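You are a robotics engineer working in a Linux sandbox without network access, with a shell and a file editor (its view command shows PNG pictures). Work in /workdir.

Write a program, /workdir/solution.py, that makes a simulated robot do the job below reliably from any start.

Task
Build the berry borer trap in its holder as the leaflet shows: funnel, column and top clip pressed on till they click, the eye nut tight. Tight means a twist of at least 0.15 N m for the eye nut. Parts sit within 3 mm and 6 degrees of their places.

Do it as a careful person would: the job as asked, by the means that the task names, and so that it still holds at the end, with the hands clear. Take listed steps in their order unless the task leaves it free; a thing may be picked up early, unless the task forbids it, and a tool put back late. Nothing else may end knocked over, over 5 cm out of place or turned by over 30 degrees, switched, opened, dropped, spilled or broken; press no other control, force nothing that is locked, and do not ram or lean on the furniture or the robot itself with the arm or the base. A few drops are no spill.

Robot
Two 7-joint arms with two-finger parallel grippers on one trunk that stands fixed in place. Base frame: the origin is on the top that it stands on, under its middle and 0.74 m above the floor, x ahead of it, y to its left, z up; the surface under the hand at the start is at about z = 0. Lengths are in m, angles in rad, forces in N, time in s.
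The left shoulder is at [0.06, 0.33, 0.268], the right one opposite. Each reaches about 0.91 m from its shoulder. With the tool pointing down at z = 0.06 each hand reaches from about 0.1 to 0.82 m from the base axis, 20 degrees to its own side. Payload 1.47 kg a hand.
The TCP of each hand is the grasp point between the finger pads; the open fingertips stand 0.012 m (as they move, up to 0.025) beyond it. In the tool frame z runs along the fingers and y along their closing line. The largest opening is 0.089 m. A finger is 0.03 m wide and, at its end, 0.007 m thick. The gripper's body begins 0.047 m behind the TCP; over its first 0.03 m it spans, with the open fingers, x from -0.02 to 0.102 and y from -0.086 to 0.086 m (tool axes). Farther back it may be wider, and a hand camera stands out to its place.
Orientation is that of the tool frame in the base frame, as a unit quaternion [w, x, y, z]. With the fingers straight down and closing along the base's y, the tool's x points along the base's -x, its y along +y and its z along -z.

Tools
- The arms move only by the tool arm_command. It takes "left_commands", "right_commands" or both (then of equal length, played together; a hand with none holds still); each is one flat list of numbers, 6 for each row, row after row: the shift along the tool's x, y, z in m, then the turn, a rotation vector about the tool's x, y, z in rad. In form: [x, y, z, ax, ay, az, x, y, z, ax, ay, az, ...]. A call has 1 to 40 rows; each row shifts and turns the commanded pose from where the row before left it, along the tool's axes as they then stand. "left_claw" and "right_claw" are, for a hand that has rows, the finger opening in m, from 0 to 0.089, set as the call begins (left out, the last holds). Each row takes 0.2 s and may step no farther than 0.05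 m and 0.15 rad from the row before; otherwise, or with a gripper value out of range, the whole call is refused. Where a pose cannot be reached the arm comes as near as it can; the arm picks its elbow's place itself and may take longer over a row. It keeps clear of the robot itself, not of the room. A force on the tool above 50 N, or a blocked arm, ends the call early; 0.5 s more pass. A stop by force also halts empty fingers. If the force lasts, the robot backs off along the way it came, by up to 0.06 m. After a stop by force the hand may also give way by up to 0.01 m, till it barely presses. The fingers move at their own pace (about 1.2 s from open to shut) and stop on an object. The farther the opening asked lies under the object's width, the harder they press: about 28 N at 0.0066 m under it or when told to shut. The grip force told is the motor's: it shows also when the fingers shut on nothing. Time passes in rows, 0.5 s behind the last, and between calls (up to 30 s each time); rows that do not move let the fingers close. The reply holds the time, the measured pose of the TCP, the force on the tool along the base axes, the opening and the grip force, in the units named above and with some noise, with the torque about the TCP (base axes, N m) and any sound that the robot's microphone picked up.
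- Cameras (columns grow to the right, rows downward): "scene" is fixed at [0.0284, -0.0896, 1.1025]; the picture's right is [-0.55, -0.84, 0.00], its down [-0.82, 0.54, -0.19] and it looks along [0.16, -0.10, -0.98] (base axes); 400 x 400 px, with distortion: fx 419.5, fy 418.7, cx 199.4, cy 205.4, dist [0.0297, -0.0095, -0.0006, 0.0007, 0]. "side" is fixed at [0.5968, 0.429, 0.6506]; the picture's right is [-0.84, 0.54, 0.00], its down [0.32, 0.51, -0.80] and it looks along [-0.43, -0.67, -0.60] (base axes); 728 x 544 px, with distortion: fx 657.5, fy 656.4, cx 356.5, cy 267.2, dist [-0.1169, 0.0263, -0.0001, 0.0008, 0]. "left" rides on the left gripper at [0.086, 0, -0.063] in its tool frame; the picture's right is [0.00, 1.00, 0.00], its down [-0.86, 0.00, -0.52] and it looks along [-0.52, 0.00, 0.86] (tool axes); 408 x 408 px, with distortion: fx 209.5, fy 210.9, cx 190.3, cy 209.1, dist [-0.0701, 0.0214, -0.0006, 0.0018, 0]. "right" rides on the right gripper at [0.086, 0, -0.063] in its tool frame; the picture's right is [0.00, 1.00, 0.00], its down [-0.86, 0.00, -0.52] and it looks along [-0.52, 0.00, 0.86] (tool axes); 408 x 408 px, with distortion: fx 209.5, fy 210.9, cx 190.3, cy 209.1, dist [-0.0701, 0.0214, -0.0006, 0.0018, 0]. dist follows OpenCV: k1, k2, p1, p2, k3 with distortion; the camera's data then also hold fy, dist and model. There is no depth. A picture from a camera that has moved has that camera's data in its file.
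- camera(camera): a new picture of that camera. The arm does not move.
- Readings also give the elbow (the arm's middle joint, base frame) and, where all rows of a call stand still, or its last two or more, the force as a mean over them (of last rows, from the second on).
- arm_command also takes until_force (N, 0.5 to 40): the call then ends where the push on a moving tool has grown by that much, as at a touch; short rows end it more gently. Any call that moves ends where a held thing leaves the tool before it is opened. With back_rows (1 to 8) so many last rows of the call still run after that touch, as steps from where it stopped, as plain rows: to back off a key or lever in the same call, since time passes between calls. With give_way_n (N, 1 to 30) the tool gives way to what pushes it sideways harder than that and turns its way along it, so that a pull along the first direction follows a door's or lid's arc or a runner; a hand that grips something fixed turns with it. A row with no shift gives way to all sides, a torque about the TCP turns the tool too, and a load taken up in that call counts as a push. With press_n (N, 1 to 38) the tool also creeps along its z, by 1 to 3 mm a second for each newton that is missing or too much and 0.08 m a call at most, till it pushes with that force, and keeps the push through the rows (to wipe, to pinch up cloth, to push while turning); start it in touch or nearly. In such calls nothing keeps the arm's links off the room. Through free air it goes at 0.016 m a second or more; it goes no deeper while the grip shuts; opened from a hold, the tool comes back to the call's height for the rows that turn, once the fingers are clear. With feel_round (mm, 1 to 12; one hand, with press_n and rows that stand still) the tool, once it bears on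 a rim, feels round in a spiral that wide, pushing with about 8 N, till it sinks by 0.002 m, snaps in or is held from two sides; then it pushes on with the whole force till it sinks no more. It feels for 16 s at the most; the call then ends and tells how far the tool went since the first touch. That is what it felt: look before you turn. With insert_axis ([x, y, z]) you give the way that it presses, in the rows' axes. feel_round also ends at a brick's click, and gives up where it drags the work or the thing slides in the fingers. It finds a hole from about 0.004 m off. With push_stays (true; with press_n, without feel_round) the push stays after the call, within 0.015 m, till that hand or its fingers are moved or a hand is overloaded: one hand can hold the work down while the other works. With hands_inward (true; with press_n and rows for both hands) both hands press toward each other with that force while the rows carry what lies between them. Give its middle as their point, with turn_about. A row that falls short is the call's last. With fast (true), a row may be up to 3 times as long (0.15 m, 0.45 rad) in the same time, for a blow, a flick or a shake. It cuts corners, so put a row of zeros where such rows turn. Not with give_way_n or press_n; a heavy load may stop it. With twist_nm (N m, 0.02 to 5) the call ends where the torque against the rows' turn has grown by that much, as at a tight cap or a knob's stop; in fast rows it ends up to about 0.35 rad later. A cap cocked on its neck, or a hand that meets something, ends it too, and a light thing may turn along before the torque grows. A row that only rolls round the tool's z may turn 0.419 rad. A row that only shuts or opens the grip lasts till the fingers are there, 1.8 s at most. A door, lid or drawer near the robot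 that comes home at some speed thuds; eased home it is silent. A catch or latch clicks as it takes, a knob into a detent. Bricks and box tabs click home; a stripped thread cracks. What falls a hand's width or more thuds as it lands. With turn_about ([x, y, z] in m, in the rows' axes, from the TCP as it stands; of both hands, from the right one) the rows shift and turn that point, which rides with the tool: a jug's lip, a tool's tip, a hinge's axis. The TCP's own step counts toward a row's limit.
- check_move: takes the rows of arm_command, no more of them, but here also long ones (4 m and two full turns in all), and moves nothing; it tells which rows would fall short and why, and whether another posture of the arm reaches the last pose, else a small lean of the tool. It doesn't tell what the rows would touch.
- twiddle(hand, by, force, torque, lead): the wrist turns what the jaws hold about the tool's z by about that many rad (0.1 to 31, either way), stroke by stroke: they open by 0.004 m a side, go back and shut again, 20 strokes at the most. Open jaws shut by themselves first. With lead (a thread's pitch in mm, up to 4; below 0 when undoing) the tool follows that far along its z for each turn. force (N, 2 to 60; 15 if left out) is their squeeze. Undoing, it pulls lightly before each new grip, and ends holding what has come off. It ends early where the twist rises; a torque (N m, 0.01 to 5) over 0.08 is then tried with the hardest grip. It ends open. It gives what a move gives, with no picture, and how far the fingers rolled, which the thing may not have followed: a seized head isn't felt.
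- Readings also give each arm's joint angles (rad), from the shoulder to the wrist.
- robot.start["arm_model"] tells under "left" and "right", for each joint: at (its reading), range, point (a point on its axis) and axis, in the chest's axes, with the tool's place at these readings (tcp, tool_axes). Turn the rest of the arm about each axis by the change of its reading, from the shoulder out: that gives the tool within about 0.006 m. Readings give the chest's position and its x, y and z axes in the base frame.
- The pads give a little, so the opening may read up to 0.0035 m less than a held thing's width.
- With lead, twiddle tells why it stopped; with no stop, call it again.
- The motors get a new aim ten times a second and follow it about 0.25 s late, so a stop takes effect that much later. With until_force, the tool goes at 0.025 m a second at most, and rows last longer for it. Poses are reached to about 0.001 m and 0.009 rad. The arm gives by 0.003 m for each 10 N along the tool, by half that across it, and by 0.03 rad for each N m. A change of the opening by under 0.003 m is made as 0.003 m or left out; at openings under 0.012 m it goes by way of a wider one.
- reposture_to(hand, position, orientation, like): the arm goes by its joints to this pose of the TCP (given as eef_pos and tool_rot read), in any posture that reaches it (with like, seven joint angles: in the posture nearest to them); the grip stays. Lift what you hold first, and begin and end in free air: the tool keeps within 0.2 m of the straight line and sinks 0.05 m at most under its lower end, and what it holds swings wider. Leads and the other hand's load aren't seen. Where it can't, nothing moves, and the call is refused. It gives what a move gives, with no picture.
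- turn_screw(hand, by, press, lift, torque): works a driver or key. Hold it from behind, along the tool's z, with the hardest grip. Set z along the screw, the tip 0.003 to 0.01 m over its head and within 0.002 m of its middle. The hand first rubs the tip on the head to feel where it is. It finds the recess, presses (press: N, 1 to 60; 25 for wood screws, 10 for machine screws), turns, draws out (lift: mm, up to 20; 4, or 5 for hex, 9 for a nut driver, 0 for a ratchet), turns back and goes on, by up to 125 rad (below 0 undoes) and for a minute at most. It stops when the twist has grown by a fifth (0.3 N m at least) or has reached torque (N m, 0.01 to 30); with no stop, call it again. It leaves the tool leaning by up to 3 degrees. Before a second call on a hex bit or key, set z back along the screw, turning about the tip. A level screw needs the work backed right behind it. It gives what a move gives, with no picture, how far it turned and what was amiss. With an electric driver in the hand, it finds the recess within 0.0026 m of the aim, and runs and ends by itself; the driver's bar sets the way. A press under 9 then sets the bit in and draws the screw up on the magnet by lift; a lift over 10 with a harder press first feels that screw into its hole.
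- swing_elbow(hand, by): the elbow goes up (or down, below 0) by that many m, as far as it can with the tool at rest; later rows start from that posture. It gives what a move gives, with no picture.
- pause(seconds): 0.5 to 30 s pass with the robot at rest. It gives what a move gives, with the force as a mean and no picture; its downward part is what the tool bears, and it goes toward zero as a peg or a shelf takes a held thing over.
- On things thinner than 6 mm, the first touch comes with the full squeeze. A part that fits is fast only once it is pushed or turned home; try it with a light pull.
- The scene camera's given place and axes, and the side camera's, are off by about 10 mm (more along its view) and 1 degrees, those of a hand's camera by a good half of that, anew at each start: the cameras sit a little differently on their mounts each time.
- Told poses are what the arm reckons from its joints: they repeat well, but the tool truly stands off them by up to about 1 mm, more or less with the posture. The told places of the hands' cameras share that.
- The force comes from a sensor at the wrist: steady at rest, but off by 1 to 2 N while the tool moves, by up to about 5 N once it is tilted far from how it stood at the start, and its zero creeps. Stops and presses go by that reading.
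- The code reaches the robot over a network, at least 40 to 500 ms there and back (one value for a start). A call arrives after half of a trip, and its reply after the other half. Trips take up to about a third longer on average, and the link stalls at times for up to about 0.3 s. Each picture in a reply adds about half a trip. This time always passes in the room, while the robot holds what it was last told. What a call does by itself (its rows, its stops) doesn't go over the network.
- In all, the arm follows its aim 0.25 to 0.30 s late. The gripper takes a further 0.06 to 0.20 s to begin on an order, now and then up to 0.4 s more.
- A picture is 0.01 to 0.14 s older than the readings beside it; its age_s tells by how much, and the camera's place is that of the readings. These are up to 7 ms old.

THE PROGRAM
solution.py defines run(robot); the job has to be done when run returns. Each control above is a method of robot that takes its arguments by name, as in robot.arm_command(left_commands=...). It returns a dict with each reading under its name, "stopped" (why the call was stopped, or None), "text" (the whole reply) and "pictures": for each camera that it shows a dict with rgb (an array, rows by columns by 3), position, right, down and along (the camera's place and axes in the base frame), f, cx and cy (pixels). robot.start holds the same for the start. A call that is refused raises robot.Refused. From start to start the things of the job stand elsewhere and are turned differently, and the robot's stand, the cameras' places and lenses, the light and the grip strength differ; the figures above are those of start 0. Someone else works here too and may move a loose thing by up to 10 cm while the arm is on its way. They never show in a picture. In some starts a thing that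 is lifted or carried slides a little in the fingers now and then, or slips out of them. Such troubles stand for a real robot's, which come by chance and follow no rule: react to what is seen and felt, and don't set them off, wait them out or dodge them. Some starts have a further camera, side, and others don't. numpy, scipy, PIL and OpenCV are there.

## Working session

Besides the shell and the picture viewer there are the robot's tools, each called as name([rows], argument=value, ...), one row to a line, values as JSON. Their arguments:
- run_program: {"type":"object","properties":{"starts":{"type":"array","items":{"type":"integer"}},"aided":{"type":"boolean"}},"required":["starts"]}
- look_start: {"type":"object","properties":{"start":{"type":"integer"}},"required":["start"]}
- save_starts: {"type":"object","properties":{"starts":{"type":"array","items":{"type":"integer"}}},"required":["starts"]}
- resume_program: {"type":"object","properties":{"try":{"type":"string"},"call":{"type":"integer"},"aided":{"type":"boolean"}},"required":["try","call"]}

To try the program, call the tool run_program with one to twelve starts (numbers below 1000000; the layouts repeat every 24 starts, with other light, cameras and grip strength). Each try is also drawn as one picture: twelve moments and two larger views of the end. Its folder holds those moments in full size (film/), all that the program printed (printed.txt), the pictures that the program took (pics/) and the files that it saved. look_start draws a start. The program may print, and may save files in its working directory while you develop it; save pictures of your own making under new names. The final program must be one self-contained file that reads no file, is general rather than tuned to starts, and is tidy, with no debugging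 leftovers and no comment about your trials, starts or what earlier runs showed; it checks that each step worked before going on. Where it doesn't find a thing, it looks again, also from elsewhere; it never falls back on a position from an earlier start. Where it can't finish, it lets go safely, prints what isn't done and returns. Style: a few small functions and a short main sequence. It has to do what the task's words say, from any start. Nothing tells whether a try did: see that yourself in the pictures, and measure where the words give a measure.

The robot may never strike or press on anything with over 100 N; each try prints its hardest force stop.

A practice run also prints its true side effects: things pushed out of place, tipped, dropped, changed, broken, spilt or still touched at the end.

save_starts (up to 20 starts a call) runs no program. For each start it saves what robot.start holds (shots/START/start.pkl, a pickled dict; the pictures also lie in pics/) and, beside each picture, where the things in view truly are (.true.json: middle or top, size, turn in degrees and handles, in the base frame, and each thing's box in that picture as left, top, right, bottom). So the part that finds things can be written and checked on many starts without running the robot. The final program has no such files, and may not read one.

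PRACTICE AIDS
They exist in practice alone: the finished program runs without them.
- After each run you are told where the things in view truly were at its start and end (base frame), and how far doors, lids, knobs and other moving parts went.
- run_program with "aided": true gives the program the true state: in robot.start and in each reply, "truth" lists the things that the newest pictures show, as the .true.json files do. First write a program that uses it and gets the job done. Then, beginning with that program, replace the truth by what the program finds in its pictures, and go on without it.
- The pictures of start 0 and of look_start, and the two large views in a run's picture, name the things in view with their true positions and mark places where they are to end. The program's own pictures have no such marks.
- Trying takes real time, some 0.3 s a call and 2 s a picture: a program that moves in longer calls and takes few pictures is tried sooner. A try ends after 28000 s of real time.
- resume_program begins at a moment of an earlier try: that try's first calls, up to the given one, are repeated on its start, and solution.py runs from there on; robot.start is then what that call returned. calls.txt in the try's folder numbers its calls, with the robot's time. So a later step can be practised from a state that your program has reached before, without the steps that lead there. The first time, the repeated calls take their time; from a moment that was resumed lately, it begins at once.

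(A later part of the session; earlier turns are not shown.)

```bash
cd /workdir && cat src/f_cell.py src/e_arms.py
```

```text
# ---------------------------------------------------------------- the work cell

class Cell:
    """The robot and what is known of its surroundings."""

    def __init__(self, robot):
        self.robot, self.state, self.sounds = robot, dict(robot.start), []
        self.random = np.random.default_rng(0)
        self.arms = [Arm(self, "left"), Arm(self, "right")]
        self.room = [Thing(BENCH, np.eye(4)), Thing(CLUTTER, np.eye(4))]
        self.things = [Thing(MAST, np.eye(4))]  # all whose place is known
        self.trap = []  # the holder and the parts that are set
        self.slots = []  # the vanes' places in the rack

    def call(self, control, **arguments):
        reply = getattr(self.robot, control)(**arguments)
        self.state.update(reply)
        self.sounds += [line for line in reply["text"].splitlines() if line.startswith("heard")]
        return reply

    def heard(self, sound):
        return any(sound in line for line in self.sounds)

    def obstacles(self, *but):
        return self.room + [thing for thing in self.things if thing not in but]

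    def carrier(self, part):
        return next((arm for arm in self.arms if arm.load is part), None)

    def lose(self, part):
        for arm in self.arms:
            if arm.load is part:
                arm.load = None
        self.things.remove(part)
        raise Trouble(f"the {part.name} is not where it was")

    def look_at(self, target, distance, elevation, shunned=(), arms=None, beside=None):
        """A new picture of a point, if one can be had: from about so far and high, across the shunned directions."""
        choices = np.array(list(itertools.product(np.arange(16) * PI / 8, elevation + np.array([0, -0.22, 0.22]),
                                                  distance * np.array([1, 1.25, 1.55]), np.arange(4) * PI / 2)))
        cameras = np.array([pose(target) @ spin(Z, azimuth) @ spin(X, PI / 2 + high) @ shift(z=-far) @ spin(Z, roll)
                            @ spin(X, -0.15) for azimuth, high, far, roll in choices])
        ways, sights = (cameras @ inv(CAMERA))[:, None], cameras[:, :3, 3] - target
        lines = np.dstack([target + np.linspace(0.4, 1, 10)[:, None] * sights[:, None], np.full((len(ways), 10), 0.015)])
        costs = (2 * np.abs(choices[:, 1] - elevation) + 2 * (choices[:, 2] / distance - 1)
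                 + sum(2 * (unit(sights[:, :2]) @ unit(direction[:2] + 1e-9)) ** 2 for direction in shunned)
                 + 4 * (room_among(lines, [thing for thing in self.things if thing not in self.trap]) < 0)
                 + (0 if beside is None else 4 * (room_between(lines, beside) < 0)))
        plans = []
        for arm in arms or self.arms:
            own = costs + 0.5 * (1 - ways[:, 0, :3, 2] @ unit(target - arm.chain.points[1] - 0.3 * Z))
            plans.append((0 if arms else arm.reach(ways, arm.tool_balls(), self.obstacles(), own)[1].min(), arm, own))
        for _, arm, own in sorted(plans, key=lambda plan: plan[0]):
            if arm.go_to_any(ways, own, beside) is not None:
                return [arm.look()]
        return []

    def find(self, thing, views, places=()):
        """Find a thing at given places or on the bench: in some pictures, else in more and more new ones."""
        last = thing.middle * [1, 1, 0]
        spots = [np.array([x, y, 0]) for x in (0.08, 0.36, 0.64) for y in (-0.6, -0.3, 0, 0.25)]
        targets = [last] * 3 + sorted(spots, key=lambda spot: np.linalg.norm(spot - last))
        for looks in range(len(targets)):
            results = [(0.0, None)]
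            for there in (Thing(thing.kind, place) for place in places):
                near = best_views(there, views, self.things)
                results.append((search(there, near, self.things, there.pose, 4 * MM, 0, ON_BENCH) if near else 0, there))
            if max(rating for rating, _ in results) < SURE:
                results.append(find_on_bench(thing.kind, views, self.things, thing.kind.rests[:None if looks else 1]))
            rating, found = max(results, key=lambda result: result[0])
            likely = rating > max(0.26 - 0.01 * looks, PLAUSIBLE)
            if likely and len(best_views(found, views, self.things)) > 1:
                thing.pose = found.pose
                self.things.append(thing)
                return thing
            target = found.middle if likely else targets.pop(0)
            views += self.look_at(target, 0.32, 1.1, [view.eye - target for view in views[-2:]])
        raise Trouble(f"the {thing.name} is nowhere to be seen")

    def panorama(self):
        for arm in self.arms:
            arm.glide(shift(z=0.4 - arm.tool[2, 3]) @ arm.aim)
        views = []
        for roll, arm in itertools.product(spins(4), self.arms):
            station = shift(0.32, 0.62 * arm.chain.points[0, 1], 0.4) @ spin(Z, 0.3) @ roll @ DOWN
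            arm.go_to_any(station[None, None], beside=arm.other.body())
            views.append(arm.look())
        return views

    def calibrate(self, views, things, reaches):
        """Fit things on the bench and the cameras' mounts together."""
        slacks = [Slack(*ON_BENCH, pose(thing.middle), [thing]) for thing in things]
        fit(views, things, slacks + [arm.mount for arm in self.arms], self.things, reaches)

    def find_vanes(self, row, views):
        """Find the four vanes, as one row that may at first be seen a slot off, and their rack."""
        self.things.remove(self.find(row, views))
        self.things.remove(self.find(row, views, [row.pose @ shift(y=k * SLOT_PITCH) for k in range(-2, 3)]))
        self.slots = [row.pose @ slot for slot in SLOTS]
        vanes = [Thing(VANE, slot) for slot in self.slots]
        racks = [Thing(RACK, row.pose @ shift(y=side * SLOT_PITCH / 2)) for side in (-1, 1)]
        self.things += vanes + [max(racks, key=lambda rack: agreement(rack, views, self.things + vanes)[0])]
        return vanes

    def survey(self, kinds):
        """Find the holder, the leaflet and the wall behind it, calibrate the cameras, and find the parts."""
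        views, middle = self.panorama(), shift(0.35, -0.15)
        leaflet, holder = (self.find(Thing(kind, middle), views) for kind in (LEAFLET, HOLDER))
        back = leaflet.pose[:3, 1]
        depth = max([leaflet.middle @ back + 0.13] + [arm.chain.points[0] @ back + 0.17 for arm in self.arms])
        self.room[1:] = Thing(WALL, pose(depth * back, leaflet.pose[:3, :3])), Thing(CLUTTER, shift(-0.3, 0, -0.19))
        self.trap = [holder]
        for arm in sorted(self.arms * 2, key=self.arms.index):
            views += self.look_at(holder.middle, 0.2, 1.0, [view.eye - holder.middle for view in views[-1:]], [arm])
        self.calibrate(views, [holder], (14, 10, 7, 4, 2.5, 1.5))
        vanes = self.find_vanes(Thing(ROW, middle), views)
        parts = [self.find(Thing(kind, middle), views) for kind in kinds]
        self.calibrate(views, [holder] + parts, (2.5, 1.5, 1.5))
        self.room.pop()
        return parts + vanes

    def see_again(self, part, views):
        """Fit a loose part to close pictures; tells whether it is there."""
        turn = PI if 0.2 < lean_of(part.pose) < PI - 0.2 else PI / max(part.kind.symmetry, 4)
        return search(part, views, self.things, pose(part.middle), 10 * MM, turn, ON_BENCH) > PLAUSIBLE

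    def trap_slacks(self):
        """The jar has play in the holder, and each part may sit a little off with all that it bears."""
        return [Slack(*((0.6 * MM, (0.5, 0.5, 1.5)) if thing.kind is JAR else (0.3 * MM, 0.2)), thing.pose,
                      self.trap[i:] if thing.kind in (JAR, FUNNEL, COLUMN, CLIP) else [thing])
                for i, thing in enumerate(self.trap) if i]

    def see_load(self, arm, views):
        """Measure where a held part is against the trap, wherever it has slid; tells whether it was seen."""
        part = arm.load
        frame = pose(part.middle, (arm.tool @ spin(X, PI / 2))[:3, :3])
        fit(views, self.trap, self.trap_slacks(), self.things)
        if search(part, views, self.things, frame, 22 * MM, 0.7, IN_HAND) > PLAUSIBLE:
            fit(views, self.trap + [part], self.trap_slacks() + [Slack(*IN_HAND, frame, [part])], self.things)
            arm.hold = inv(arm.tool) @ part.pose
            return True
        part.pose = arm.tool @ arm.hold
        return False

# ---------------------------------------------------------------- arms

CAMERA = pose((0.086, 0, -0.063), unit(np.array([[0, 1, 0], [-0.856, 0, -0.517], [-0.517, 0, 0.856]])).T)


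class Chain:
    """Kinematics of one arm, for many postures at once."""

    def __init__(self, start, hand):
        model = start["arm_model"][hand]
        chest = pose(start["chest position"], np.array(start["chest axes"]).T)
        self.at, (self.low, self.high) = np.array(model["at"]), np.array(model["range"]).T
        self.points = apply(chest, np.array(model["point"]))
        self.axes = unit(np.array(model["axis"]) @ chest[:3, :3].T)
        self.tool = chest @ pose(model["tcp"], Rotation.from_matrix(np.array(model["tool_axes"]).T).as_matrix())
        x, y, _ = self.points[0]
        self.base = np.array([(x, y, z, 0.066) for z in (0, 0.05, 0.1, 0.15, 0.2)] + [(x - 0.075, y, 0.03, 0.035)])

    def forward(self, q):
        """Tool poses, joint points and joint axes of the postures q."""
        R, t = np.tile(np.eye(3), (len(q), 1, 1)), np.zeros((len(q), 3))
        points, axes = np.empty((2, len(q), 7, 3))
        for i, angle in enumerate((q - self.at).T):
            points[:, i], axes[:, i] = R @ self.points[i] + t, R @ self.axes[i]
            R = R @ Rotation.from_rotvec(angle[:, None] * self.axes[i]).as_matrix()
            t = points[:, i] - R @ self.points[i]
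        T = np.tile(np.eye(4), (len(q), 1, 1))
        T[:, :3, :3], T[:, :3, 3] = R, t
        return T @ self.tool, points, axes

    def spare(self, q):
        """How far each posture is from the nearest joint limit."""
        return np.minimum(q - self.low, self.high - q).min(-1)

    def solve(self, goals, q, rounds=10, swivel=None):
        """Postures near q that reach the goals, and whether they do; swivel draws the third joint to a value."""
        for i in range(rounds):
            T, points, axes = self.forward(q)
            error = np.c_[goals[:, :3, 3] - T[:, :3, 3], 0.3 * turn_of(goals @ T.transpose(0, 2, 1))][..., None]
            J = np.concatenate([np.cross(axes, T[:, None, :3, 3] - points), 0.3 * axes], 2).transpose(0, 2, 1)
            wish = np.zeros((len(q), 7, 1))
            if swivel is not None and i < rounds - 6:
                wish[:, 2, 0] = swivel - q[:, 2]
            Jt = J.transpose(0, 2, 1)
            step = (wish + Jt @ np.linalg.solve(J @ Jt + 2e-4 * np.eye(6), error - J @ wish))[..., 0]
            q = q + step * np.minimum(1, 0.5 / (np.abs(step).max(1, keepdims=True) + 1e-9))
            if swivel is not None:
                q[:, 4::2] = (q[:, 4::2] + PI) % (2 * PI) - PI
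        return q, (np.linalg.norm(error[..., 0], axis=1) < MM) & (self.spare(q) > 0.07)

    def postures(self, goals):
        """Postures that reach the goals, with several elbow swivels and wrist flips, and their goals' indices."""
        index, swivel, flip = np.array(list(itertools.product(range(len(goals)), (0, -0.6, 0.6), (0, 1)))).T
        index, sense = index.astype(int), np.sign(self.axes[0, 2])
        wrist = goals[index, :3, 3] - 0.25 * goals[index, :3, 2] - self.points[0]
        q = np.tile([0, -0.2, 0, 1.8, 0, 1.4, 0], (len(index), 1))
        q[:, 0] = (np.arctan2(wrist[:, 1], wrist[:, 0]) - 0.9 * swivel) * sense
        q[:, 2], q[:, 4], q[:, 5] = swivel * sense, flip * PI, 1.4 - 2.4 * flip
        roll = self.forward(q)[0][:, :3, :3].transpose(0, 2, 1) @ goals[index, :3, :3]
        q[:, 6] = np.arctan2(roll[:, 1, 0] - roll[:, 0, 1], roll[:, 0, 0] + roll[:, 1, 1]) * sense
        q, good = self.solve(goals[index], q, 22, swivel * sense)
        return index[good], q[good]

    def links(self, q):
        """The tool poses, and balls that cover the shoulder and upper arm, the forearm, and the wrist."""
        T, p, a = self.forward(q)
        upper = [(p[:, 1] + s * a[:, 1], 0.068) for s in (-0.035, 0.035)]
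        upper += [(p[:, 1] + s * (p[:, 3] - p[:, 1]), 0.085) for s in (0.35, 0.7)]
        fore = [(p[:, 3] + s * (p[:, 5] - p[:, 3]), r) for s, r in ((0, 0.1), (0.25, 0.1), (0.5, 0.085), (0.75, 0.08))]
        wrist = [(p[:, 5], 0.075)] + [(p[:, 6] - s * T[:, :3, 2], 0.055) for s in (0.1, 0.04)]
        return T, *(np.stack([np.c_[c, np.full(len(q), r)] for c, r in part], 1) for part in (upper, fore, wrist))


class Arm:
    """One arm with its gripper and its camera."""

    def __init__(self, cell, hand):
        self.cell, self.hand, self.chain = cell, hand, Chain(cell.state, hand)
        self.aim = self.tool  # the commanded pose, from which rows count
        self.mount = Slack((4 * MM, 4 * MM, 10 * MM), 0.7)  # how the camera truly sits
        self.load = self.hold = None  # the held thing, and its pose in the tool frame
        self.failures = []  # tool poses that it did not get to

    def reading(self, name):
        return np.array(self.cell.state[f"{self.hand}_{name}"])

    @property
    def other(self):
        return next(arm for arm in self.cell.arms if arm is not self)

    @property
    def tool(self):
        return pose(self.reading("eef_pos"), Rotation.from_quat(np.roll(self.reading("tool_rot"), -1)).as_matrix())

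    @property
    def posture(self):
        return self.reading("joint angles")

    def tool_balls(self):
        balls = hand_balls(self.reading("width"))
        return np.vstack([balls, carried(self.hold, self.load.kind.shape.balls)]) if self.load else balls

    def body(self, q=None, tool_balls=None):
        """Balls that cover the arm, its hand and its load: as it stands, or in given postures."""
        T, *links = self.chain.links(self.posture[None] if q is None else q)
        balls = np.concatenate([*links, carried(T, self.tool_balls() if tool_balls is None else tool_balls)], 1)
        return balls[0] if q is None else balls

    def others_balls(self, beside):
        """The part of the other arm that cannot make way, and further balls."""
        return np.vstack([self.other.chain.base, [*self.other.chain.points[1], 0.11]] + ([] if beside is None else [beside]))

    def room(self, q, tool_balls, things, beside=None):
        """For each posture, the least distance to some things, to the robot itself and to further balls."""
        T, upper, fore, wrist = self.chain.links(q)
        hand = np.concatenate([wrist, carried(T, tool_balls)], 1)
        moving = np.concatenate([upper[:, 2:], fore, hand], 1)
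        return np.min([room_among(moving, things), room_between(moving, self.others_balls(beside)),
                       room_between(hand, self.chain.base), room_between(hand, upper),
                       room_between(hand[:, 3:], fore[:, :3]) + 0.03], 0)

    def reach(self, ways, tool_balls, things, costs=0.0, beside=None, count=60):
        """For the cheapest of some ways, the best posture to begin each, and the cost: infinite where there is none.

        A way is a row of tool poses, short straight moves apart.
        """
        balls = np.broadcast_to(tool_balls, (len(ways), *tool_balls.shape[-2:]))
        best, totals, costs = np.zeros((len(ways), 7)), np.full(len(ways), np.inf), np.broadcast_to(costs, len(ways))
        tried = np.argsort(costs, kind="stable")[:np.isfinite(costs).sum()]
        for k in (1, 0)[-ways.shape[1]:]:
            hands = carried(ways[tried[:25 * count], k], balls[tried[:25 * count]])
            tried = tried[:25 * count][(room_among(hands, things, MM) > 0)
                                       & (room_between(hands, self.others_balls(beside)) > 0)]
        tried = tried[:count]
        if len(tried):
            index, q = self.chain.postures(ways[tried, 0])
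            index, further, room, spare = tried[index], q, np.inf, np.inf
            for poses in np.moveaxis(ways[index], 1, 0) if len(q) else ():
                before, (further, good) = further, self.chain.solve(poses, further, 8)
                good &= np.abs(further - before).max(1) < 1
                room = np.minimum(room, np.where(good, self.room(further, balls[index], things, beside), -1))
                spare = np.minimum(spare, self.chain.spare(further))
            cost = (0.4 * np.abs(q[:, 2]) + 0.1 * np.abs(q[:, 4]) + 0.03 * np.abs(q - self.posture).sum(1)
                    + 3 * np.maximum(0.3 - spare, 0) + np.where(room > 0, 0.004 / (room + 0.003), np.inf))
            order = np.argsort(-cost)
            best[index[order]], totals[index[order]] = q[order], cost[order]
        for failed in self.failures:
            distance, angle = gap(ways, failed)
            totals += 2 * ((distance < 0.02) & (angle < 0.3)).any(1)
        return best, totals + costs

    def steer(self, goal, control, **arguments):
        """Call a control that takes the tool toward a pose; tells why the move was stopped, if it was."""
        stopped = self.cell.call(control, **arguments)["stopped"]
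        self.aim = between(goal, self.tool, 0.3 if gap(goal, self.tool)[0] < 1.2 * MM and not stopped else 1)
        if self.load:
            self.load.pose = self.tool @ self.hold
        for arm in self.cell.arms:
            if arm.load and arm.reading("width") < MM:
                self.cell.lose(arm.load)
        return stopped

    def glide(self, goal, step=0.025, turn=0.1, **options):
        """Move straight toward a pose, in rows of a given size; tells why the move was stopped, if it was."""
        distance, angle = gap(self.aim, goal)
        count = max(1, int(np.ceil(max(distance / step, angle / turn))))
        way = [between(self.aim, goal, i / count) for i in range(min(count, 40) + 1)]
        rows = [inv(a) @ b for a, b in zip(way, way[1:])]
        commands = {f"{self.hand}_commands": [round(float(v), 7) for row in rows for v in (*row[:3, 3], *turn_of(row))]}
        stopped = self.steer(way[-1], "arm_command", **commands, **options)
        if count > 40 and not stopped and gap(way[-1], self.tool)[0] < 5 * MM:
            return self.glide(goal, step, turn, **options)
        return stopped

    def move(self, goal):
        """Move straight to a pose through free air."""
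        for _ in range(2):
            stopped = self.glide(goal)
            if stopped:
                break
            if gap(goal, self.tool)[0] < 4 * MM:
                return
        self.failures.append(goal)
        raise Trouble(f"the {self.hand} hand did not get there ({stopped or 'out of reach'})")

    def touch(self, goal, force, step=1.5 * MM):
        """Move slowly toward a pose, till something pushes back; tells whether it did."""
        return bool(self.glide(goal, step, until_force=force))

    def roll(self, goal, step, **options):
        """Roll about the tool's z, in steps of an angle, to a pose; tells whether the twist stopped it."""
        change = inv(self.aim) @ goal
        angle = np.sign(step) * ((np.sign(step) * turn_of(change)[2] + 1) % (2 * PI) - 1)
        count = max(1, int(np.ceil(angle / step)))
        rows = [(*spin(Z, -angle * k / count)[:3, :3] @ change[:3, 3] / count, 0, 0, angle / count) for k in range(count)]
        return "torque" in (self.steer(goal, "arm_command", **{f"{self.hand}_commands": np.ravel(rows).tolist()}, **options) or "")

    def open(self, width):
        self.glide(self.aim, **{f"{self.hand}_claw": float(np.clip(width, 0, 0.089))})

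    def back_off(self, part):
        """If the hand is close to something, or to where a part was, draw it straight up or back along the fingers."""
        poses = np.array([self.tool, shift(z=0.06) @ self.tool, self.tool @ shift(z=-0.05)])
        things = self.cell.obstacles(part) + ([] if self.cell.carrier(part) else [part])
        room = room_among(carried(poses, self.tool_balls()), things, 0.02)
        if room.argmax():
            self.glide(poses[room.argmax()], 5 * MM, until_force=10)

    def leg_is_free(self, a, b, ends, room_at, berth):
        """Whether the joints may run straight from a to b; less room will do near the ends (x, y, z, room)."""
        q = np.linspace(a, b, int(np.abs(a - b).max() / 0.04) + 3)
        path = self.chain.forward(q)[0][:, :3, 3]
        astray = cdist(path, np.linspace(path[0], path[-1], 20)).min(1).max()
        if astray > 0.17 or path[:, 2].min() < min(path[0, 2], path[-1, 2]) - 0.04:
            return False
        need = np.minimum((0.15 * cdist(path, ends[:, :3]) + ends[:, 3] - 2 * MM).min(1), berth)
        return (room_at(q) > need).all()

    def waypoints(self, ends, count):
        """Postures to travel by: the ends drawn back, up and inward, and others scattered about and between them."""
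        inward = np.array([0.35, self.chain.points[0, 1] / 2, 0])
        moved = [pose(rise * Z + pull * (inward - T[:3, 3] * [1, 1, 0])) @ T @ shift(z=-back)
                 for T in self.chain.forward(ends)[0]
                 for back, rise, pull in ((0, 0.05, 0), (0, 0.14, 0), (0.07, 0, 0), (0.12, 0.1, 0), (0, 0.2, 0.4))]
        q, good = self.chain.solve(np.array(moved), np.repeat(ends, 5, 0))
        a, b = self.cell.random.choice(q[:5], count), self.cell.random.choice(q[5:], count)
        share, spread = self.cell.random.uniform((-0.3, 0.1), (1.3, 0.55), (count, 2)).T[..., None]
        scattered = a + np.clip(share, 0, 1) * (b - a) + spread * self.cell.random.normal(size=(count, 7))
        return np.vstack([q[good], scattered[self.chain.spare(scattered) > 0.07]])

    def go_by_joints(self, q):
        T = self.chain.forward(q[None])[0][0]
        quaternion = np.roll(Rotation.from_matrix(T[:3, :3]).as_quat(), 1)
        stopped = self.steer(T, "reposture_to", hand=self.hand, position=T[:3, 3].tolist(),
                             orientation=quaternion.tolist(), like=q.tolist())
        if stopped:
            raise Trouble(f"the {self.hand} arm was stopped on its way ({stopped})")

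    def travel(self, goals, costs, count, berth):
        """Take a short free way over so many waypoints to one of some postures, the cheap first; tells which, or None."""
        balls, things, beside = self.tool_balls(), self.cell.obstacles(self.load), self.other.body()

        def room_at(q):
            return self.room(q, balls, things, beside)

        nodes = np.vstack([self.posture, goals])
        ends = np.c_[self.chain.forward(nodes)[0][:, :3, 3], room_at(nodes)]
        costs = np.where(ends[1:, 3] > 0, 4 * costs, np.inf)
        ends, waypoints = ends[np.r_[True, ends[1:, 3] > 0]], self.waypoints(nodes, count)
        nodes = np.vstack([nodes, waypoints[room_at(waypoints) > 0.01]])
        lengths, here, free = cdist(*[nodes * [1.5, 1.5, 1, 1, 0.6, 0.6, 0.3]] * 2) + 0.5, 0, set()
        for _ in range(3 * count):
            distances, before = dijkstra(lengths, indices=here, return_predecessors=True)
            totals = distances[1:len(goals) + 1] + costs
            way = [totals.argmin() + 1]
            if way == [here] or np.isinf(totals.min()):
                break
            while way[0] != here:
                way.insert(0, before[way[0]])
            leg = next((leg for leg in zip(way, way[1:]) if leg not in free), None)
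            if leg and self.leg_is_free(*nodes[list(leg)], ends, room_at, berth):
                free.add(leg)
                continue
            if not leg:
                try:
                    self.go_by_joints(nodes[way[1]])
                    here = way[1]
                    continue
                except self.cell.robot.Refused:
                    leg = here, way[1]
            lengths[leg] = lengths[leg[::-1]] = np.inf
            lengths[:, list(leg)] += 0.15  # so that a hard goal is given up for an easier one
        return here - 1 if 0 < here <= len(goals) else None

    def make_room(self, q, way, margin):
        """Have the other arm retire if it is within a margin of a way that begins in a posture."""
        wanted = self.body(self.chain.solve(way, np.tile(q, (len(way), 1)))[0]).reshape(-1, 4)
        if room_between(wanted, self.other.body()) < margin and not self.other.retire(wanted):
            self.retire()
            self.other.retire(wanted)

    def go_to_any(self, ways, costs=0.0, beside=None, tool_balls=None):
        """Go to the beginning of the most convenient of some ways; tells which, or None.

        The other arm makes room, unless the ways are to lead past given balls.
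        """
        tool_balls, things = self.tool_balls() if tool_balls is None else tool_balls, self.cell.obstacles(self.load)
        for count, margin, berth in ((50, 0.012, 0.025), (400, 0.3, 0.01)):
            q, totals = self.reach(ways, tool_balls, things, costs, beside, count)
            if beside is None and np.isfinite(totals.min()):
                self.make_room(q[totals.argmin()], ways[totals.argmin()], margin)
                q, totals = self.reach(ways, tool_balls, things, np.where(np.isfinite(totals), costs, np.inf), self.other.body(), count)
            best = np.argsort(totals)[:np.isfinite(totals).sum()]
            best = best[~np.tril(cdist(q[best, :6], q[best, :6]) < 0.3, -1).any(1)][:12]
            reached = self.travel(q[best], totals[best], count // 2 + 20, berth) if len(best) else None
            if reached is not None:
                return best[reached]
        return None

    def retire(self, wanted=np.zeros((0, 4))):
        """Go up and to the arm's own side, out of the other's way and of the room that it wants; tells whether it did."""
        choices = np.array(list(itertools.product(range(-15, 106, 20), (0.3, 0.2), (0.35, 0.5), range(4))))
        side, base = np.sign(self.chain.points[0, 1]), self.chain.points[0] * [1, 1, 0]
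        goals = np.array([pose(base, side * swing * DEG * Z) @ shift(out, 0, high) @ DOWN @ spin(Z, roll * PI / 2)
                          for swing, out, high, roll in choices])
        costs = np.abs(choices[:, :3] - (55, 0.3, 0.35)) @ (0.01, 2, 2)
        return self.go_to_any(goals[:, None], costs, np.vstack([self.other.body(), wanted])) is not None

    def look(self):
        robot = [arm.chain.base for arm in self.cell.arms]
        robot += [arm.body(None, hand_balls(arm.reading("width"))[:-2 if arm is self else None]) for arm in self.cell.arms]
        return View(self.cell.call("camera", camera=self.hand)["pictures"][self.hand], self.mount, np.vstack(robot))
```

```bash
cd /workdir && cat src/a_poses.py src/b_shapes.py src/c_things.py
```

```text
"""Build the berry borer trap in its holder.

Every thing is a small solid model whose edges are fitted to the pictures of the hand cameras.
One hand sets a part while the other watches from the side, so the part is aligned to its seat
as both are seen; a part that lies the wrong way round is passed from hand to hand.
"""
import copy
import itertools
from dataclasses import dataclass
from functools import cached_property

import cv2
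import numpy as np
from scipy import ndimage
from scipy.sparse.csgraph import dijkstra
from scipy.spatial.distance import cdist
from scipy.spatial.transform import Rotation

PI = np.pi
MM = 0.001
DEG = PI / 180
X, Y, Z = np.eye(3)


class Trouble(Exception):
    """A step did not go as planned."""


# ---------------------------------------------------------------- poses (4 x 4 matrices, or stacks of them)

def unit(v):
    return v / np.linalg.norm(v, axis=-1, keepdims=True)


def pose(position=(0, 0, 0), turn=(0, 0, 0)):
    """The pose at a position, turned by a rotation vector or a rotation matrix."""
    T = np.eye(4)
    T[:3, :3] = turn if np.ndim(turn) == 2 else cv2.Rodrigues(np.array(turn, float))[0]
    T[:3, 3] = position
    return T


def shift(x=0.0, y=0.0, z=0.0):
    return pose((x, y, z))


def spin(axis, angle):
    return pose(turn=axis * angle)


def spins(count):
    return np.array([spin(Z, 2 * PI * k / count) for k in range(count)])


inv = np.linalg.inv


def apply(T, points):
    return points @ T[:3, :3].T + T[:3, 3]


def turn_of(T):
    return Rotation.from_matrix(T[..., :3, :3]).as_rotvec()


def lean_of(T, upright=Z):
    """The angle between a pose's z axis and a direction."""
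    return np.arccos(np.clip(T[..., :3, 2] @ upright, -1, 1))


def gap(A, B):
    """Distance and angle between two poses."""
    distance, chord = np.linalg.norm((A - B)[..., :3, 3], axis=-1), np.linalg.norm((A - B)[..., :3, :3], axis=(-2, -1))
    return distance, 2 * np.arcsin(np.minimum(chord / 8 ** 0.5, 1))


def between(A, B, share):
    """The pose that share of the straight way from A to B."""
    return pose(A[:3, 3] + share * (B[:3, 3] - A[:3, 3]), (A @ pose(turn=share * turn_of(inv(A) @ B)))[:3, :3])


DOWN = spin(X, PI)


# ---------------------------------------------------------------- solids

def polygon(corners):
    angles = np.arange(corners) * 2 * PI / corners
    return np.c_[np.cos(angles), np.sin(angles)] / 2


SQUARE, ROUND, DISC = np.array([[1, -1], [1, 1], [-1, 1], [-1, -1]]) / 2, polygon(24), polygon(48)


def loft(outline, *levels):
    """A convex solid: an outline, scaled and lifted by each (size, z) of levels. Sizes in mm."""
    return np.array([np.c_[outline * size, np.full(len(outline), z)] for size, z in levels]) * MM


def box(x, y, z):
    """A box between the given bounds, in mm."""
    return loft(SQUARE * [x[1] - x[0], y[1] - y[0]] + [sum(x) / 2, sum(y) / 2], (1, z[0]), (1, z[1]))


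def fourfold(*solids):
    return [apply(turn, solid) for turn in spins(4) for solid in solids]


def tube(outer, inner, z):
    return fourfold(box((inner / 2, outer / 2), (-outer / 2, outer / 2), z))


def hoop(radius, thickness, z):
    """A ring that stands in the x-z plane, as twelve straight pieces."""
    section = loft(polygon(12), (thickness, 0))[0] + radius * MM * X
    sections = [apply(shift(z=z * MM) @ spin(Y, -k * PI / 6), section) for k in range(13)]
    return [np.array(pair) for pair in zip(sections, sections[1:])]


def bounding_planes(solid):
    """The planes (normal, offset) of a solid's bottom, its sides and its top."""
    ahead = np.roll(solid, -1, 1)
    sides = np.cross(ahead[:-1] - solid[1:], ahead[1:] - solid[:-1]).reshape(-1, 3)
    caps = np.cross(solid[[0, -1], 1] - solid[[0, -1], 0], solid[[0, -1], 2] - solid[[0, -1], 1])
    normals = unit(np.vstack([-caps[0], sides, caps[1]]))
    return np.c_[normals, (normals @ solid.reshape(-1, 3).T).max(1)]


def edges_of(solid):
    """Each edge as (from, to, index of one face, index of the other)."""
    rings, corners = solid.shape[:2]

    def face(ring, corner):
        return min(1 + ring * corners + corner % corners, 1 + (rings - 1) * corners) if ring >= 0 else 0

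    for ring, corner in itertools.product(range(rings), range(corners)):
        yield solid[ring, corner], solid[ring, (corner + 1) % corners], face(ring - 1, corner), face(ring, corner)
        if ring < rings - 1:
            yield solid[ring, corner], solid[ring + 1, corner], face(ring, corner - 1), face(ring, corner)


class Shape:
    """A union of convex solids."""

    def __init__(self, *solids):
        self.solids = solids
        planes = [bounding_planes(solid) for solid in solids]
        self.normals, self.offsets = np.vstack(planes)[:, :3], np.vstack(planes)[:, 3]
        self.starts = np.cumsum([0] + [len(p) for p in planes[:-1]])
        self.corners = np.vstack([solid.reshape(-1, 3) for solid in solids])
        self.low, self.high = self.corners.min(0), self.corners.max(0)
        self.middle, self.radius = (self.low + self.high) / 2, np.linalg.norm(self.high - self.low) / 2

    def box_distance(self, points):
        x, y, z = outside = np.abs(points - self.middle).T - (self.high - self.middle)[:, None]
        return np.sqrt((np.maximum(outside, 0) ** 2).sum(0)) + np.minimum(np.maximum(x, np.maximum(y, z)), 0)

    def distance(self, points):
        """A close lower bound of each point's distance, below zero inside."""
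        return np.maximum.reduceat(points @ self.normals.T - self.offsets, self.starts, axis=1).min(1)

    def hides(self, points, eye, margin):
        """Whether the shape, grown by a margin, lies between each point and the eye."""
        rate = (eye - points) @ self.normals.T + 1e-12
        share = (self.offsets + margin - points @ self.normals.T) / rate
        enter = np.maximum.reduceat(np.where(rate < 0, share, 0), self.starts, axis=1)
        leave = np.minimum.reduceat(np.where(rate > 0, share, 1), self.starts, axis=1)
        return (np.maximum(enter, 0) < np.minimum(leave, 1)).any(1)

    @cached_property
    def edges(self):
        """Points along the free edges, each with its edge's direction and the normals of its two faces."""
        samples = []
        for solid, start in zip(self.solids, self.starts):
            for a, b, i, j in edges_of(solid):
                count = max(1, round(np.linalg.norm(b - a) / (1 * MM + self.radius / 40)))
                faces = self.normals[start + i], self.normals[start + j]
                samples += [(a + (b - a) * (k + 0.5) / count, unit(b - a), *faces) for k in range(count)]
        points, along, first, second = samples = np.array(samples).transpose(1, 0, 2)
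        free = [self.distance(points + 0.2 * MM * (one - 0.4 * other)) > 0
                for one, other in ((first, second), (second, first))]
        return samples[:, free[0] & free[1]]

    def outline(self, eye):
        """The edge points that show from the eye as a contour or a sharp crease, and their directions."""
        points, along, first, second = self.edges
        a, b = ((eye - points) * first).sum(1), ((eye - points) * second).sum(1)
        crease = (np.minimum(a, b) > 0) & ((first * second).sum(1) < 0.5)
        index = np.flatnonzero((a * b < 0) | crease)
        index = index[~self.hides(points[index], eye, -0.1 * MM)]
        return points[index], along[index]

    @cached_property
    def filling(self):
        """Points spread through the inside."""
        points = np.random.default_rng(0).uniform(self.low, self.high, (4000, 3))
        return points[self.distance(points) < 0][:60]

    @cached_property
    def balls(self):
        """Balls (x, y, z, radius) that cover the shape."""
        points = np.vstack([self.corners, self.edges[0]])
        cells = np.unique(np.floor((points - self.middle) / (0.3 * self.radius)), axis=0, return_inverse=True)[1]
        groups = [points[cells.ravel() == cell] for cell in range(cells.max() + 1)]
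        return np.array([(*g.mean(0), np.linalg.norm(g - g.mean(0), axis=1).max()) for g in groups])


# ---------------------------------------------------------------- the gripper

def tip_depth(width):
    """How far the fingertips stand beyond the TCP at this opening."""
    return np.sqrt(0.055 ** 2 - (width / 2 - 0.009) ** 2) - 0.030


def hand_balls(width):
    """Balls (x, y, z, radius) that cover the gripper at each opening, in the tool frame; the last two, its camera."""
    width = np.asarray(width)
    finger = [(x, 3.5, -z, 3.5) for x in (-11.5, -4, 4, 11.5) for z in (3.5, 11, 19)]
    finger += [(x, 8, -z, 8) for x in (-7, 7) for z in (28, 40)] + [(0, 12, -52, 16), (0, 24, -70, 16)]
    finger = np.array(finger) * MM + np.stack([0 * width, width / 2, tip_depth(width), 0 * width], -1)[..., None, :]
    body = np.array([(0, y * side, z, r) for side in (1, -1) for y, z, r in ((20, -68, 24), (22, -95, 36))]
                    + [(0, 0, -130, 50), (-40, 0, -85, 28), (58, 0, -88, 14), (91, 0, -70, 22)]) * MM
    return np.concatenate([finger, finger * [1, -1, 1, 1], np.broadcast_to(body, np.shape(width) + body.shape)], -2)


def carried(poses, balls):
    """Balls given in a frame, at each pose of that frame."""
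    centres = balls[..., :3] @ np.swapaxes(poses[..., :3, :3], -1, -2) + poses[..., None, :3, 3]
    return np.concatenate([centres, np.broadcast_to(balls[..., 3:], centres.shape[:-1] + (1,))], -1)


def room_between(balls, others):
    """The least distance between two sets of balls, for each row of them."""
    if others.ndim == 2:
        distances = cdist(others[:, :3], balls[..., :3].reshape(-1, 3)) - others[:, 3:]
        return (distances.min(0).reshape(balls.shape[:-1]) - balls[..., 3]).min(-1)
    offsets = balls[..., None, :3] - others[..., None, :, :3]
    return (np.sqrt(np.einsum("...i,...i", offsets, offsets)) - balls[..., 3:] - others[..., None, :, 3]).min((-1, -2))


def room_among(balls, things, enough=0.05):
    """The least distance between a set of balls and some things, for each row of balls."""
    rows = balls.reshape(-1, *balls.shape[-2:])
    least = np.full(len(rows), enough)
    for thing in things:
        bulk, reach = thing.kind.bulk, rows[..., 3] + thing.kind.berth
        room = cdist(apply(thing.pose, bulk.middle[None]), rows.reshape(-1, 4)[:, :3]).reshape(reach.shape) - bulk.radius - reach
        for distance in (bulk.box_distance, bulk.distance):
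            near = (room < least[:, None]) & (least[:, None] > -0.01)
            if near.any():
                room[near] = np.maximum(room[near], distance(apply(inv(thing.pose), rows[near][:, :3])) - reach[near])
        least = np.minimum(least, room.min(1))
    return least.reshape(balls.shape[:-2])


# ---------------------------------------------------------------- the things of the job

GRIP = np.dtype([("tool", float, (4, 4)), ("width", float), ("cost", float)])  # tool: its pose in the thing's frame
AJAR = 14 * MM  # how much wider than a thing the fingers open


@dataclass(eq=False)
class Kind:
    """A kind of thing, in its own frame: z up from its foot."""
    name: str
    shape: Shape
    colour: tuple = ()
    symmetry: int = 4  # how many turns about z look alike
    tilts: tuple = ((0, 0),)  # the ways it can lie, the usual one first: degrees about z, then degrees of tipping
    pinches: tuple = ()  # where fingers can hold it: (x, z, closing axis, width, bite, cost), in mm
    berth: float = 0.0  # how much wider the arms keep from it
    bulk: Shape = None  # what the arms keep from, where that is more than what is seen

    def __post_init__(self):
        self.bulk = self.bulk or self.shape

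    @cached_property
    def rests(self):
        """Its poses at rest on the bench, with its middle over the origin."""
        turns = [spin(X, tip * DEG) @ spin(Z, about * DEG) @ pose(-self.shape.middle) for about, tip in self.tilts]
        return [shift(z=-apply(turn, self.bulk.corners)[:, 2].min()) @ turn for turn in turns]

    @cached_property
    def grips(self):
        """Grips from all sides of each pinch that leave the rest of the thing untouched."""
        grips = []
        for x, z, axis, width, bite, cost in self.pinches:
            straight = pose((x * MM, 0, z * MM), np.c_[np.cross(axis, -Z), axis, -Z])
            for angle, flip, aside, share in itertools.product(range(0, 360, 15), spins(2), (0, -9, 9), (1, 0.55)):
                tip = straight @ spin(Y, angle * DEG) @ flip @ shift(aside * MM, 0, share * bite * MM)
                grips.append((tip @ shift(z=-tip_depth(width * MM)), width * MM,
                              cost + 0.04 * abs(aside) + 1.2 * (1 - share)))
        grips = np.array(grips, GRIP)
        hands = [carried(grips["tool"] @ shift(z=-back), hand_balls(grips["width"] + wider))
                 for back, wider in ((0, 2 * MM), (0, AJAR), (12 * MM, AJAR), (25 * MM, AJAR))]
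        return grips[room_among(np.concatenate(hands, 1), [Thing(self, np.eye(4))], 2 * MM) > 0.2 * MM]


@dataclass(eq=False)
class Thing:
    kind: Kind
    pose: np.ndarray

    @property
    def middle(self):
        return apply(self.pose, self.kind.shape.middle)

    @property
    def name(self):
        return self.kind.name


# Colours against the bench's, as logarithms of brightness, red to green and yellow to blue: (mean, spread).
WHITE = (0.5, -0.11, -0.17), (0.45, 0.07, 0.08)
BLACK = (-0.6, -0.11, -0.2), (0.3, 0.07, 0.09)
STEEL = (0.05, -0.17, -0.29), (0.4, 0.07, 0.1)
GREEN = (-0.2, -0.6, -0.05), (0.5, 0.22, 0.15)
RED = (-0.4, 0.85, 0.32), (0.5, 0.3, 0.2)
YELLOW = (-0.1, 0.04, 0.7), (0.5, 0.1, 0.28)
WOOD = (0.57, 0.015, 0.12), (0.22, 0.06, 0.07)

HOLDER = Kind("holder", Shape(*tube(110, 51.6, (8, 33)), loft(SQUARE, (106, 0), (106, 8.1))), WOOD)
RACK = Kind("rack", Shape(box((-35, 35), (-90, 90), (0, 20))), ((0.2, 0.15, 0.3), (0.3, 0.1, 0.13)), 2)
SHEET = shift(0, -0.0962, 0.003) @ spin(X, 60.7 * DEG)
LEAFLET = Kind("leaflet", Shape(apply(SHEET, box((-210, 210), (0, 302), (-2, 0)))), WHITE, 1, berth=6 * MM,
               bulk=Shape(np.array([box((-210, 210), (-97, 97), (0, 0))[0], box((-210, 210), (50, 56), (267, 267))[0]])))
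JAR = Kind("catch jar", Shape(*tube(50, 44.6, (0, 62)), loft(SQUARE, (48, 0.1), (48, 4))), WHITE,
           tilts=((0, 0), (0, 90), (0, 180)), pinches=((0, 50, Y, 50, 14, 0), (0, 14, Y, 50, 14, 0.5)))
STRAINER = Kind("lift strainer", Shape(*tube(42, 36, (0, 9)), loft(SQUARE, (40, 0.1), (40, 2)),
                                       loft(ROUND, (6, 1), (6, 62)), loft(ROUND, (9, 61), (13, 63), (13, 76), (9, 78))),
                GREEN, tilts=((0, 0), (0, 102)), pinches=((0, 70, Y, 13, 8, 0), (0, 30, Y, 6, 10, 0.5), (0, 4.5, Y, 42, 8, 1)))
FUNNEL = Kind("funnel", Shape(loft(SQUARE, (57, 0), (57, 14.4)), loft(DISC, (43, 14), (43, 23.6)),
                              loft(DISC, (43, 23.5), (134, 49.7)), loft(SQUARE, (26, 48), (26, 50)),
                              loft(SQUARE, (17, 49), (17, 66.4), (13.5, 68.2)),
                              *fourfold(box((0, 65.3), (-5, 5), (48.7, 50)), box((62.3, 65.3), (-4.8, 4.8), (49, 76)),
                                        box((52, 65.3), (1.8, 4.8), (49, 76)), box((52, 65.3), (-4.8, -1.8), (49, 76)))),
              RED, tilts=((0, 0), (0, 52), (0, 180)), pinches=((0, 60, Y, 17, 8.5, 0), (0, 7, Y, 57, 6, 0.5)))
COLUMN = Kind("column", Shape(*tube(24, 18.4, (0, 85)), *fourfold(box((11, 18), (1.85, 4.85), (0, 73)),
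                                                                 box((11, 18), (-4.85, -1.85), (0, 73)))),
              BLACK, tilts=((0, 90), (45, 90), (0, 0), (0, 180)),
              pinches=((0, 60, Y, 36, 10, 0), (0, 42, Y, 36, 10, 0.3), (0, 18, Y, 36, 10, 0.5), (15, 30, Y, 9.7, 2.3, 1.5)))
VANE = Kind("vane", Shape(box((-24.5, 24.5), (-1.5, 1.5), (0, 72))), RED, 2, tilts=((0, 90),),
            pinches=((0, 56, Y, 3, 12, 0), (0, 16, Y, 3, 12, 0.5), (0, 18, X, 49, 1.6, 1), (0, 54, X, 49, 1.6, 1)))
SLOT_PITCH = 36 * MM
SLOTS = [shift(0, (k - 1.5) * SLOT_PITCH, 4 * MM) for k in range(4)]
ROW = Kind("row of vanes", Shape(*[apply(slot, box((-24.5, 24.5), (-1.5, 1.5), (16, 72))) for slot in SLOTS]), RED, 2,
           bulk=RACK.shape)
VIAL = Kind("lure vial", Shape(loft(ROUND, (16, 0), (16, 42)), loft(ROUND, (14, 41), (14, 50.3), (10.6, 52))), YELLOW, 12,
            tilts=((0, 0), (0, 90), (0, 180)), pinches=((0, 37, Y, 16, 7, 0), (0, 10, Y, 16, 7, 0.5)))
CLIP = Kind("top clip", Shape(loft(SQUARE, (31, 0), (31, 33)), loft(ROUND, (6, 32), (6, 57)),
                              *fourfold(box((0, 28), (-4, 4), (0, 3.5)))),
            WHITE, tilts=((0, 0), (0, 112), (45, 90)), pinches=((0, 22, Y, 31, 12, 0), (0, 48, Y, 6, 8, 0.8)))
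ROOF = Kind("rain roof", Shape(loft(DISC, (136, 0), (136, 3), (38, 20)), loft(ROUND, (30, 19), (30, 31))), GREEN, 12,
            tilts=((0, 0), (0, 152), (0, 180)), pinches=((0, 27, Y, 30, 5.5, 0),))
NUT = Kind("eye nut", Shape(loft(ROUND, (22, 0), (22, 13)), *hoop(11, 6, 24.2)), STEEL, 2, tilts=((0, 110), (0, 0)),
           pinches=((0, 26, Y, 6, 9, 0), *[(0, 7, unit(X + k * 0.18 * Y), 22, 7, 0.5 + k * k) for k in (0, 1, -1)]))

BENCH = Kind("bench", Shape(box((-2000, 2000), (-2000, 2000), (-100, 0))), ((4.7, 0.1, 0.17), (0.6, 0.11, 0.15)))
CLUTTER = Kind("whatever is not yet found", Shape(box((250, 2000), (-2000, 2000), (0, 280))))
WALL = Kind("wall", Shape(box((-2000, 2000), (0, 300), (0, 650))))
MAST = Kind("camera mast", Shape(loft(ROUND, (104, 0), (104, 50), (70, 88)), box((-118, 55), (-27, 27), (82, 108)),
                                 apply(shift(-0.02, 0, 0.1) @ spin(Y, -0.38), box((-25, 25), (-22, 22), (0, 900)))),
            berth=5 * MM)
```

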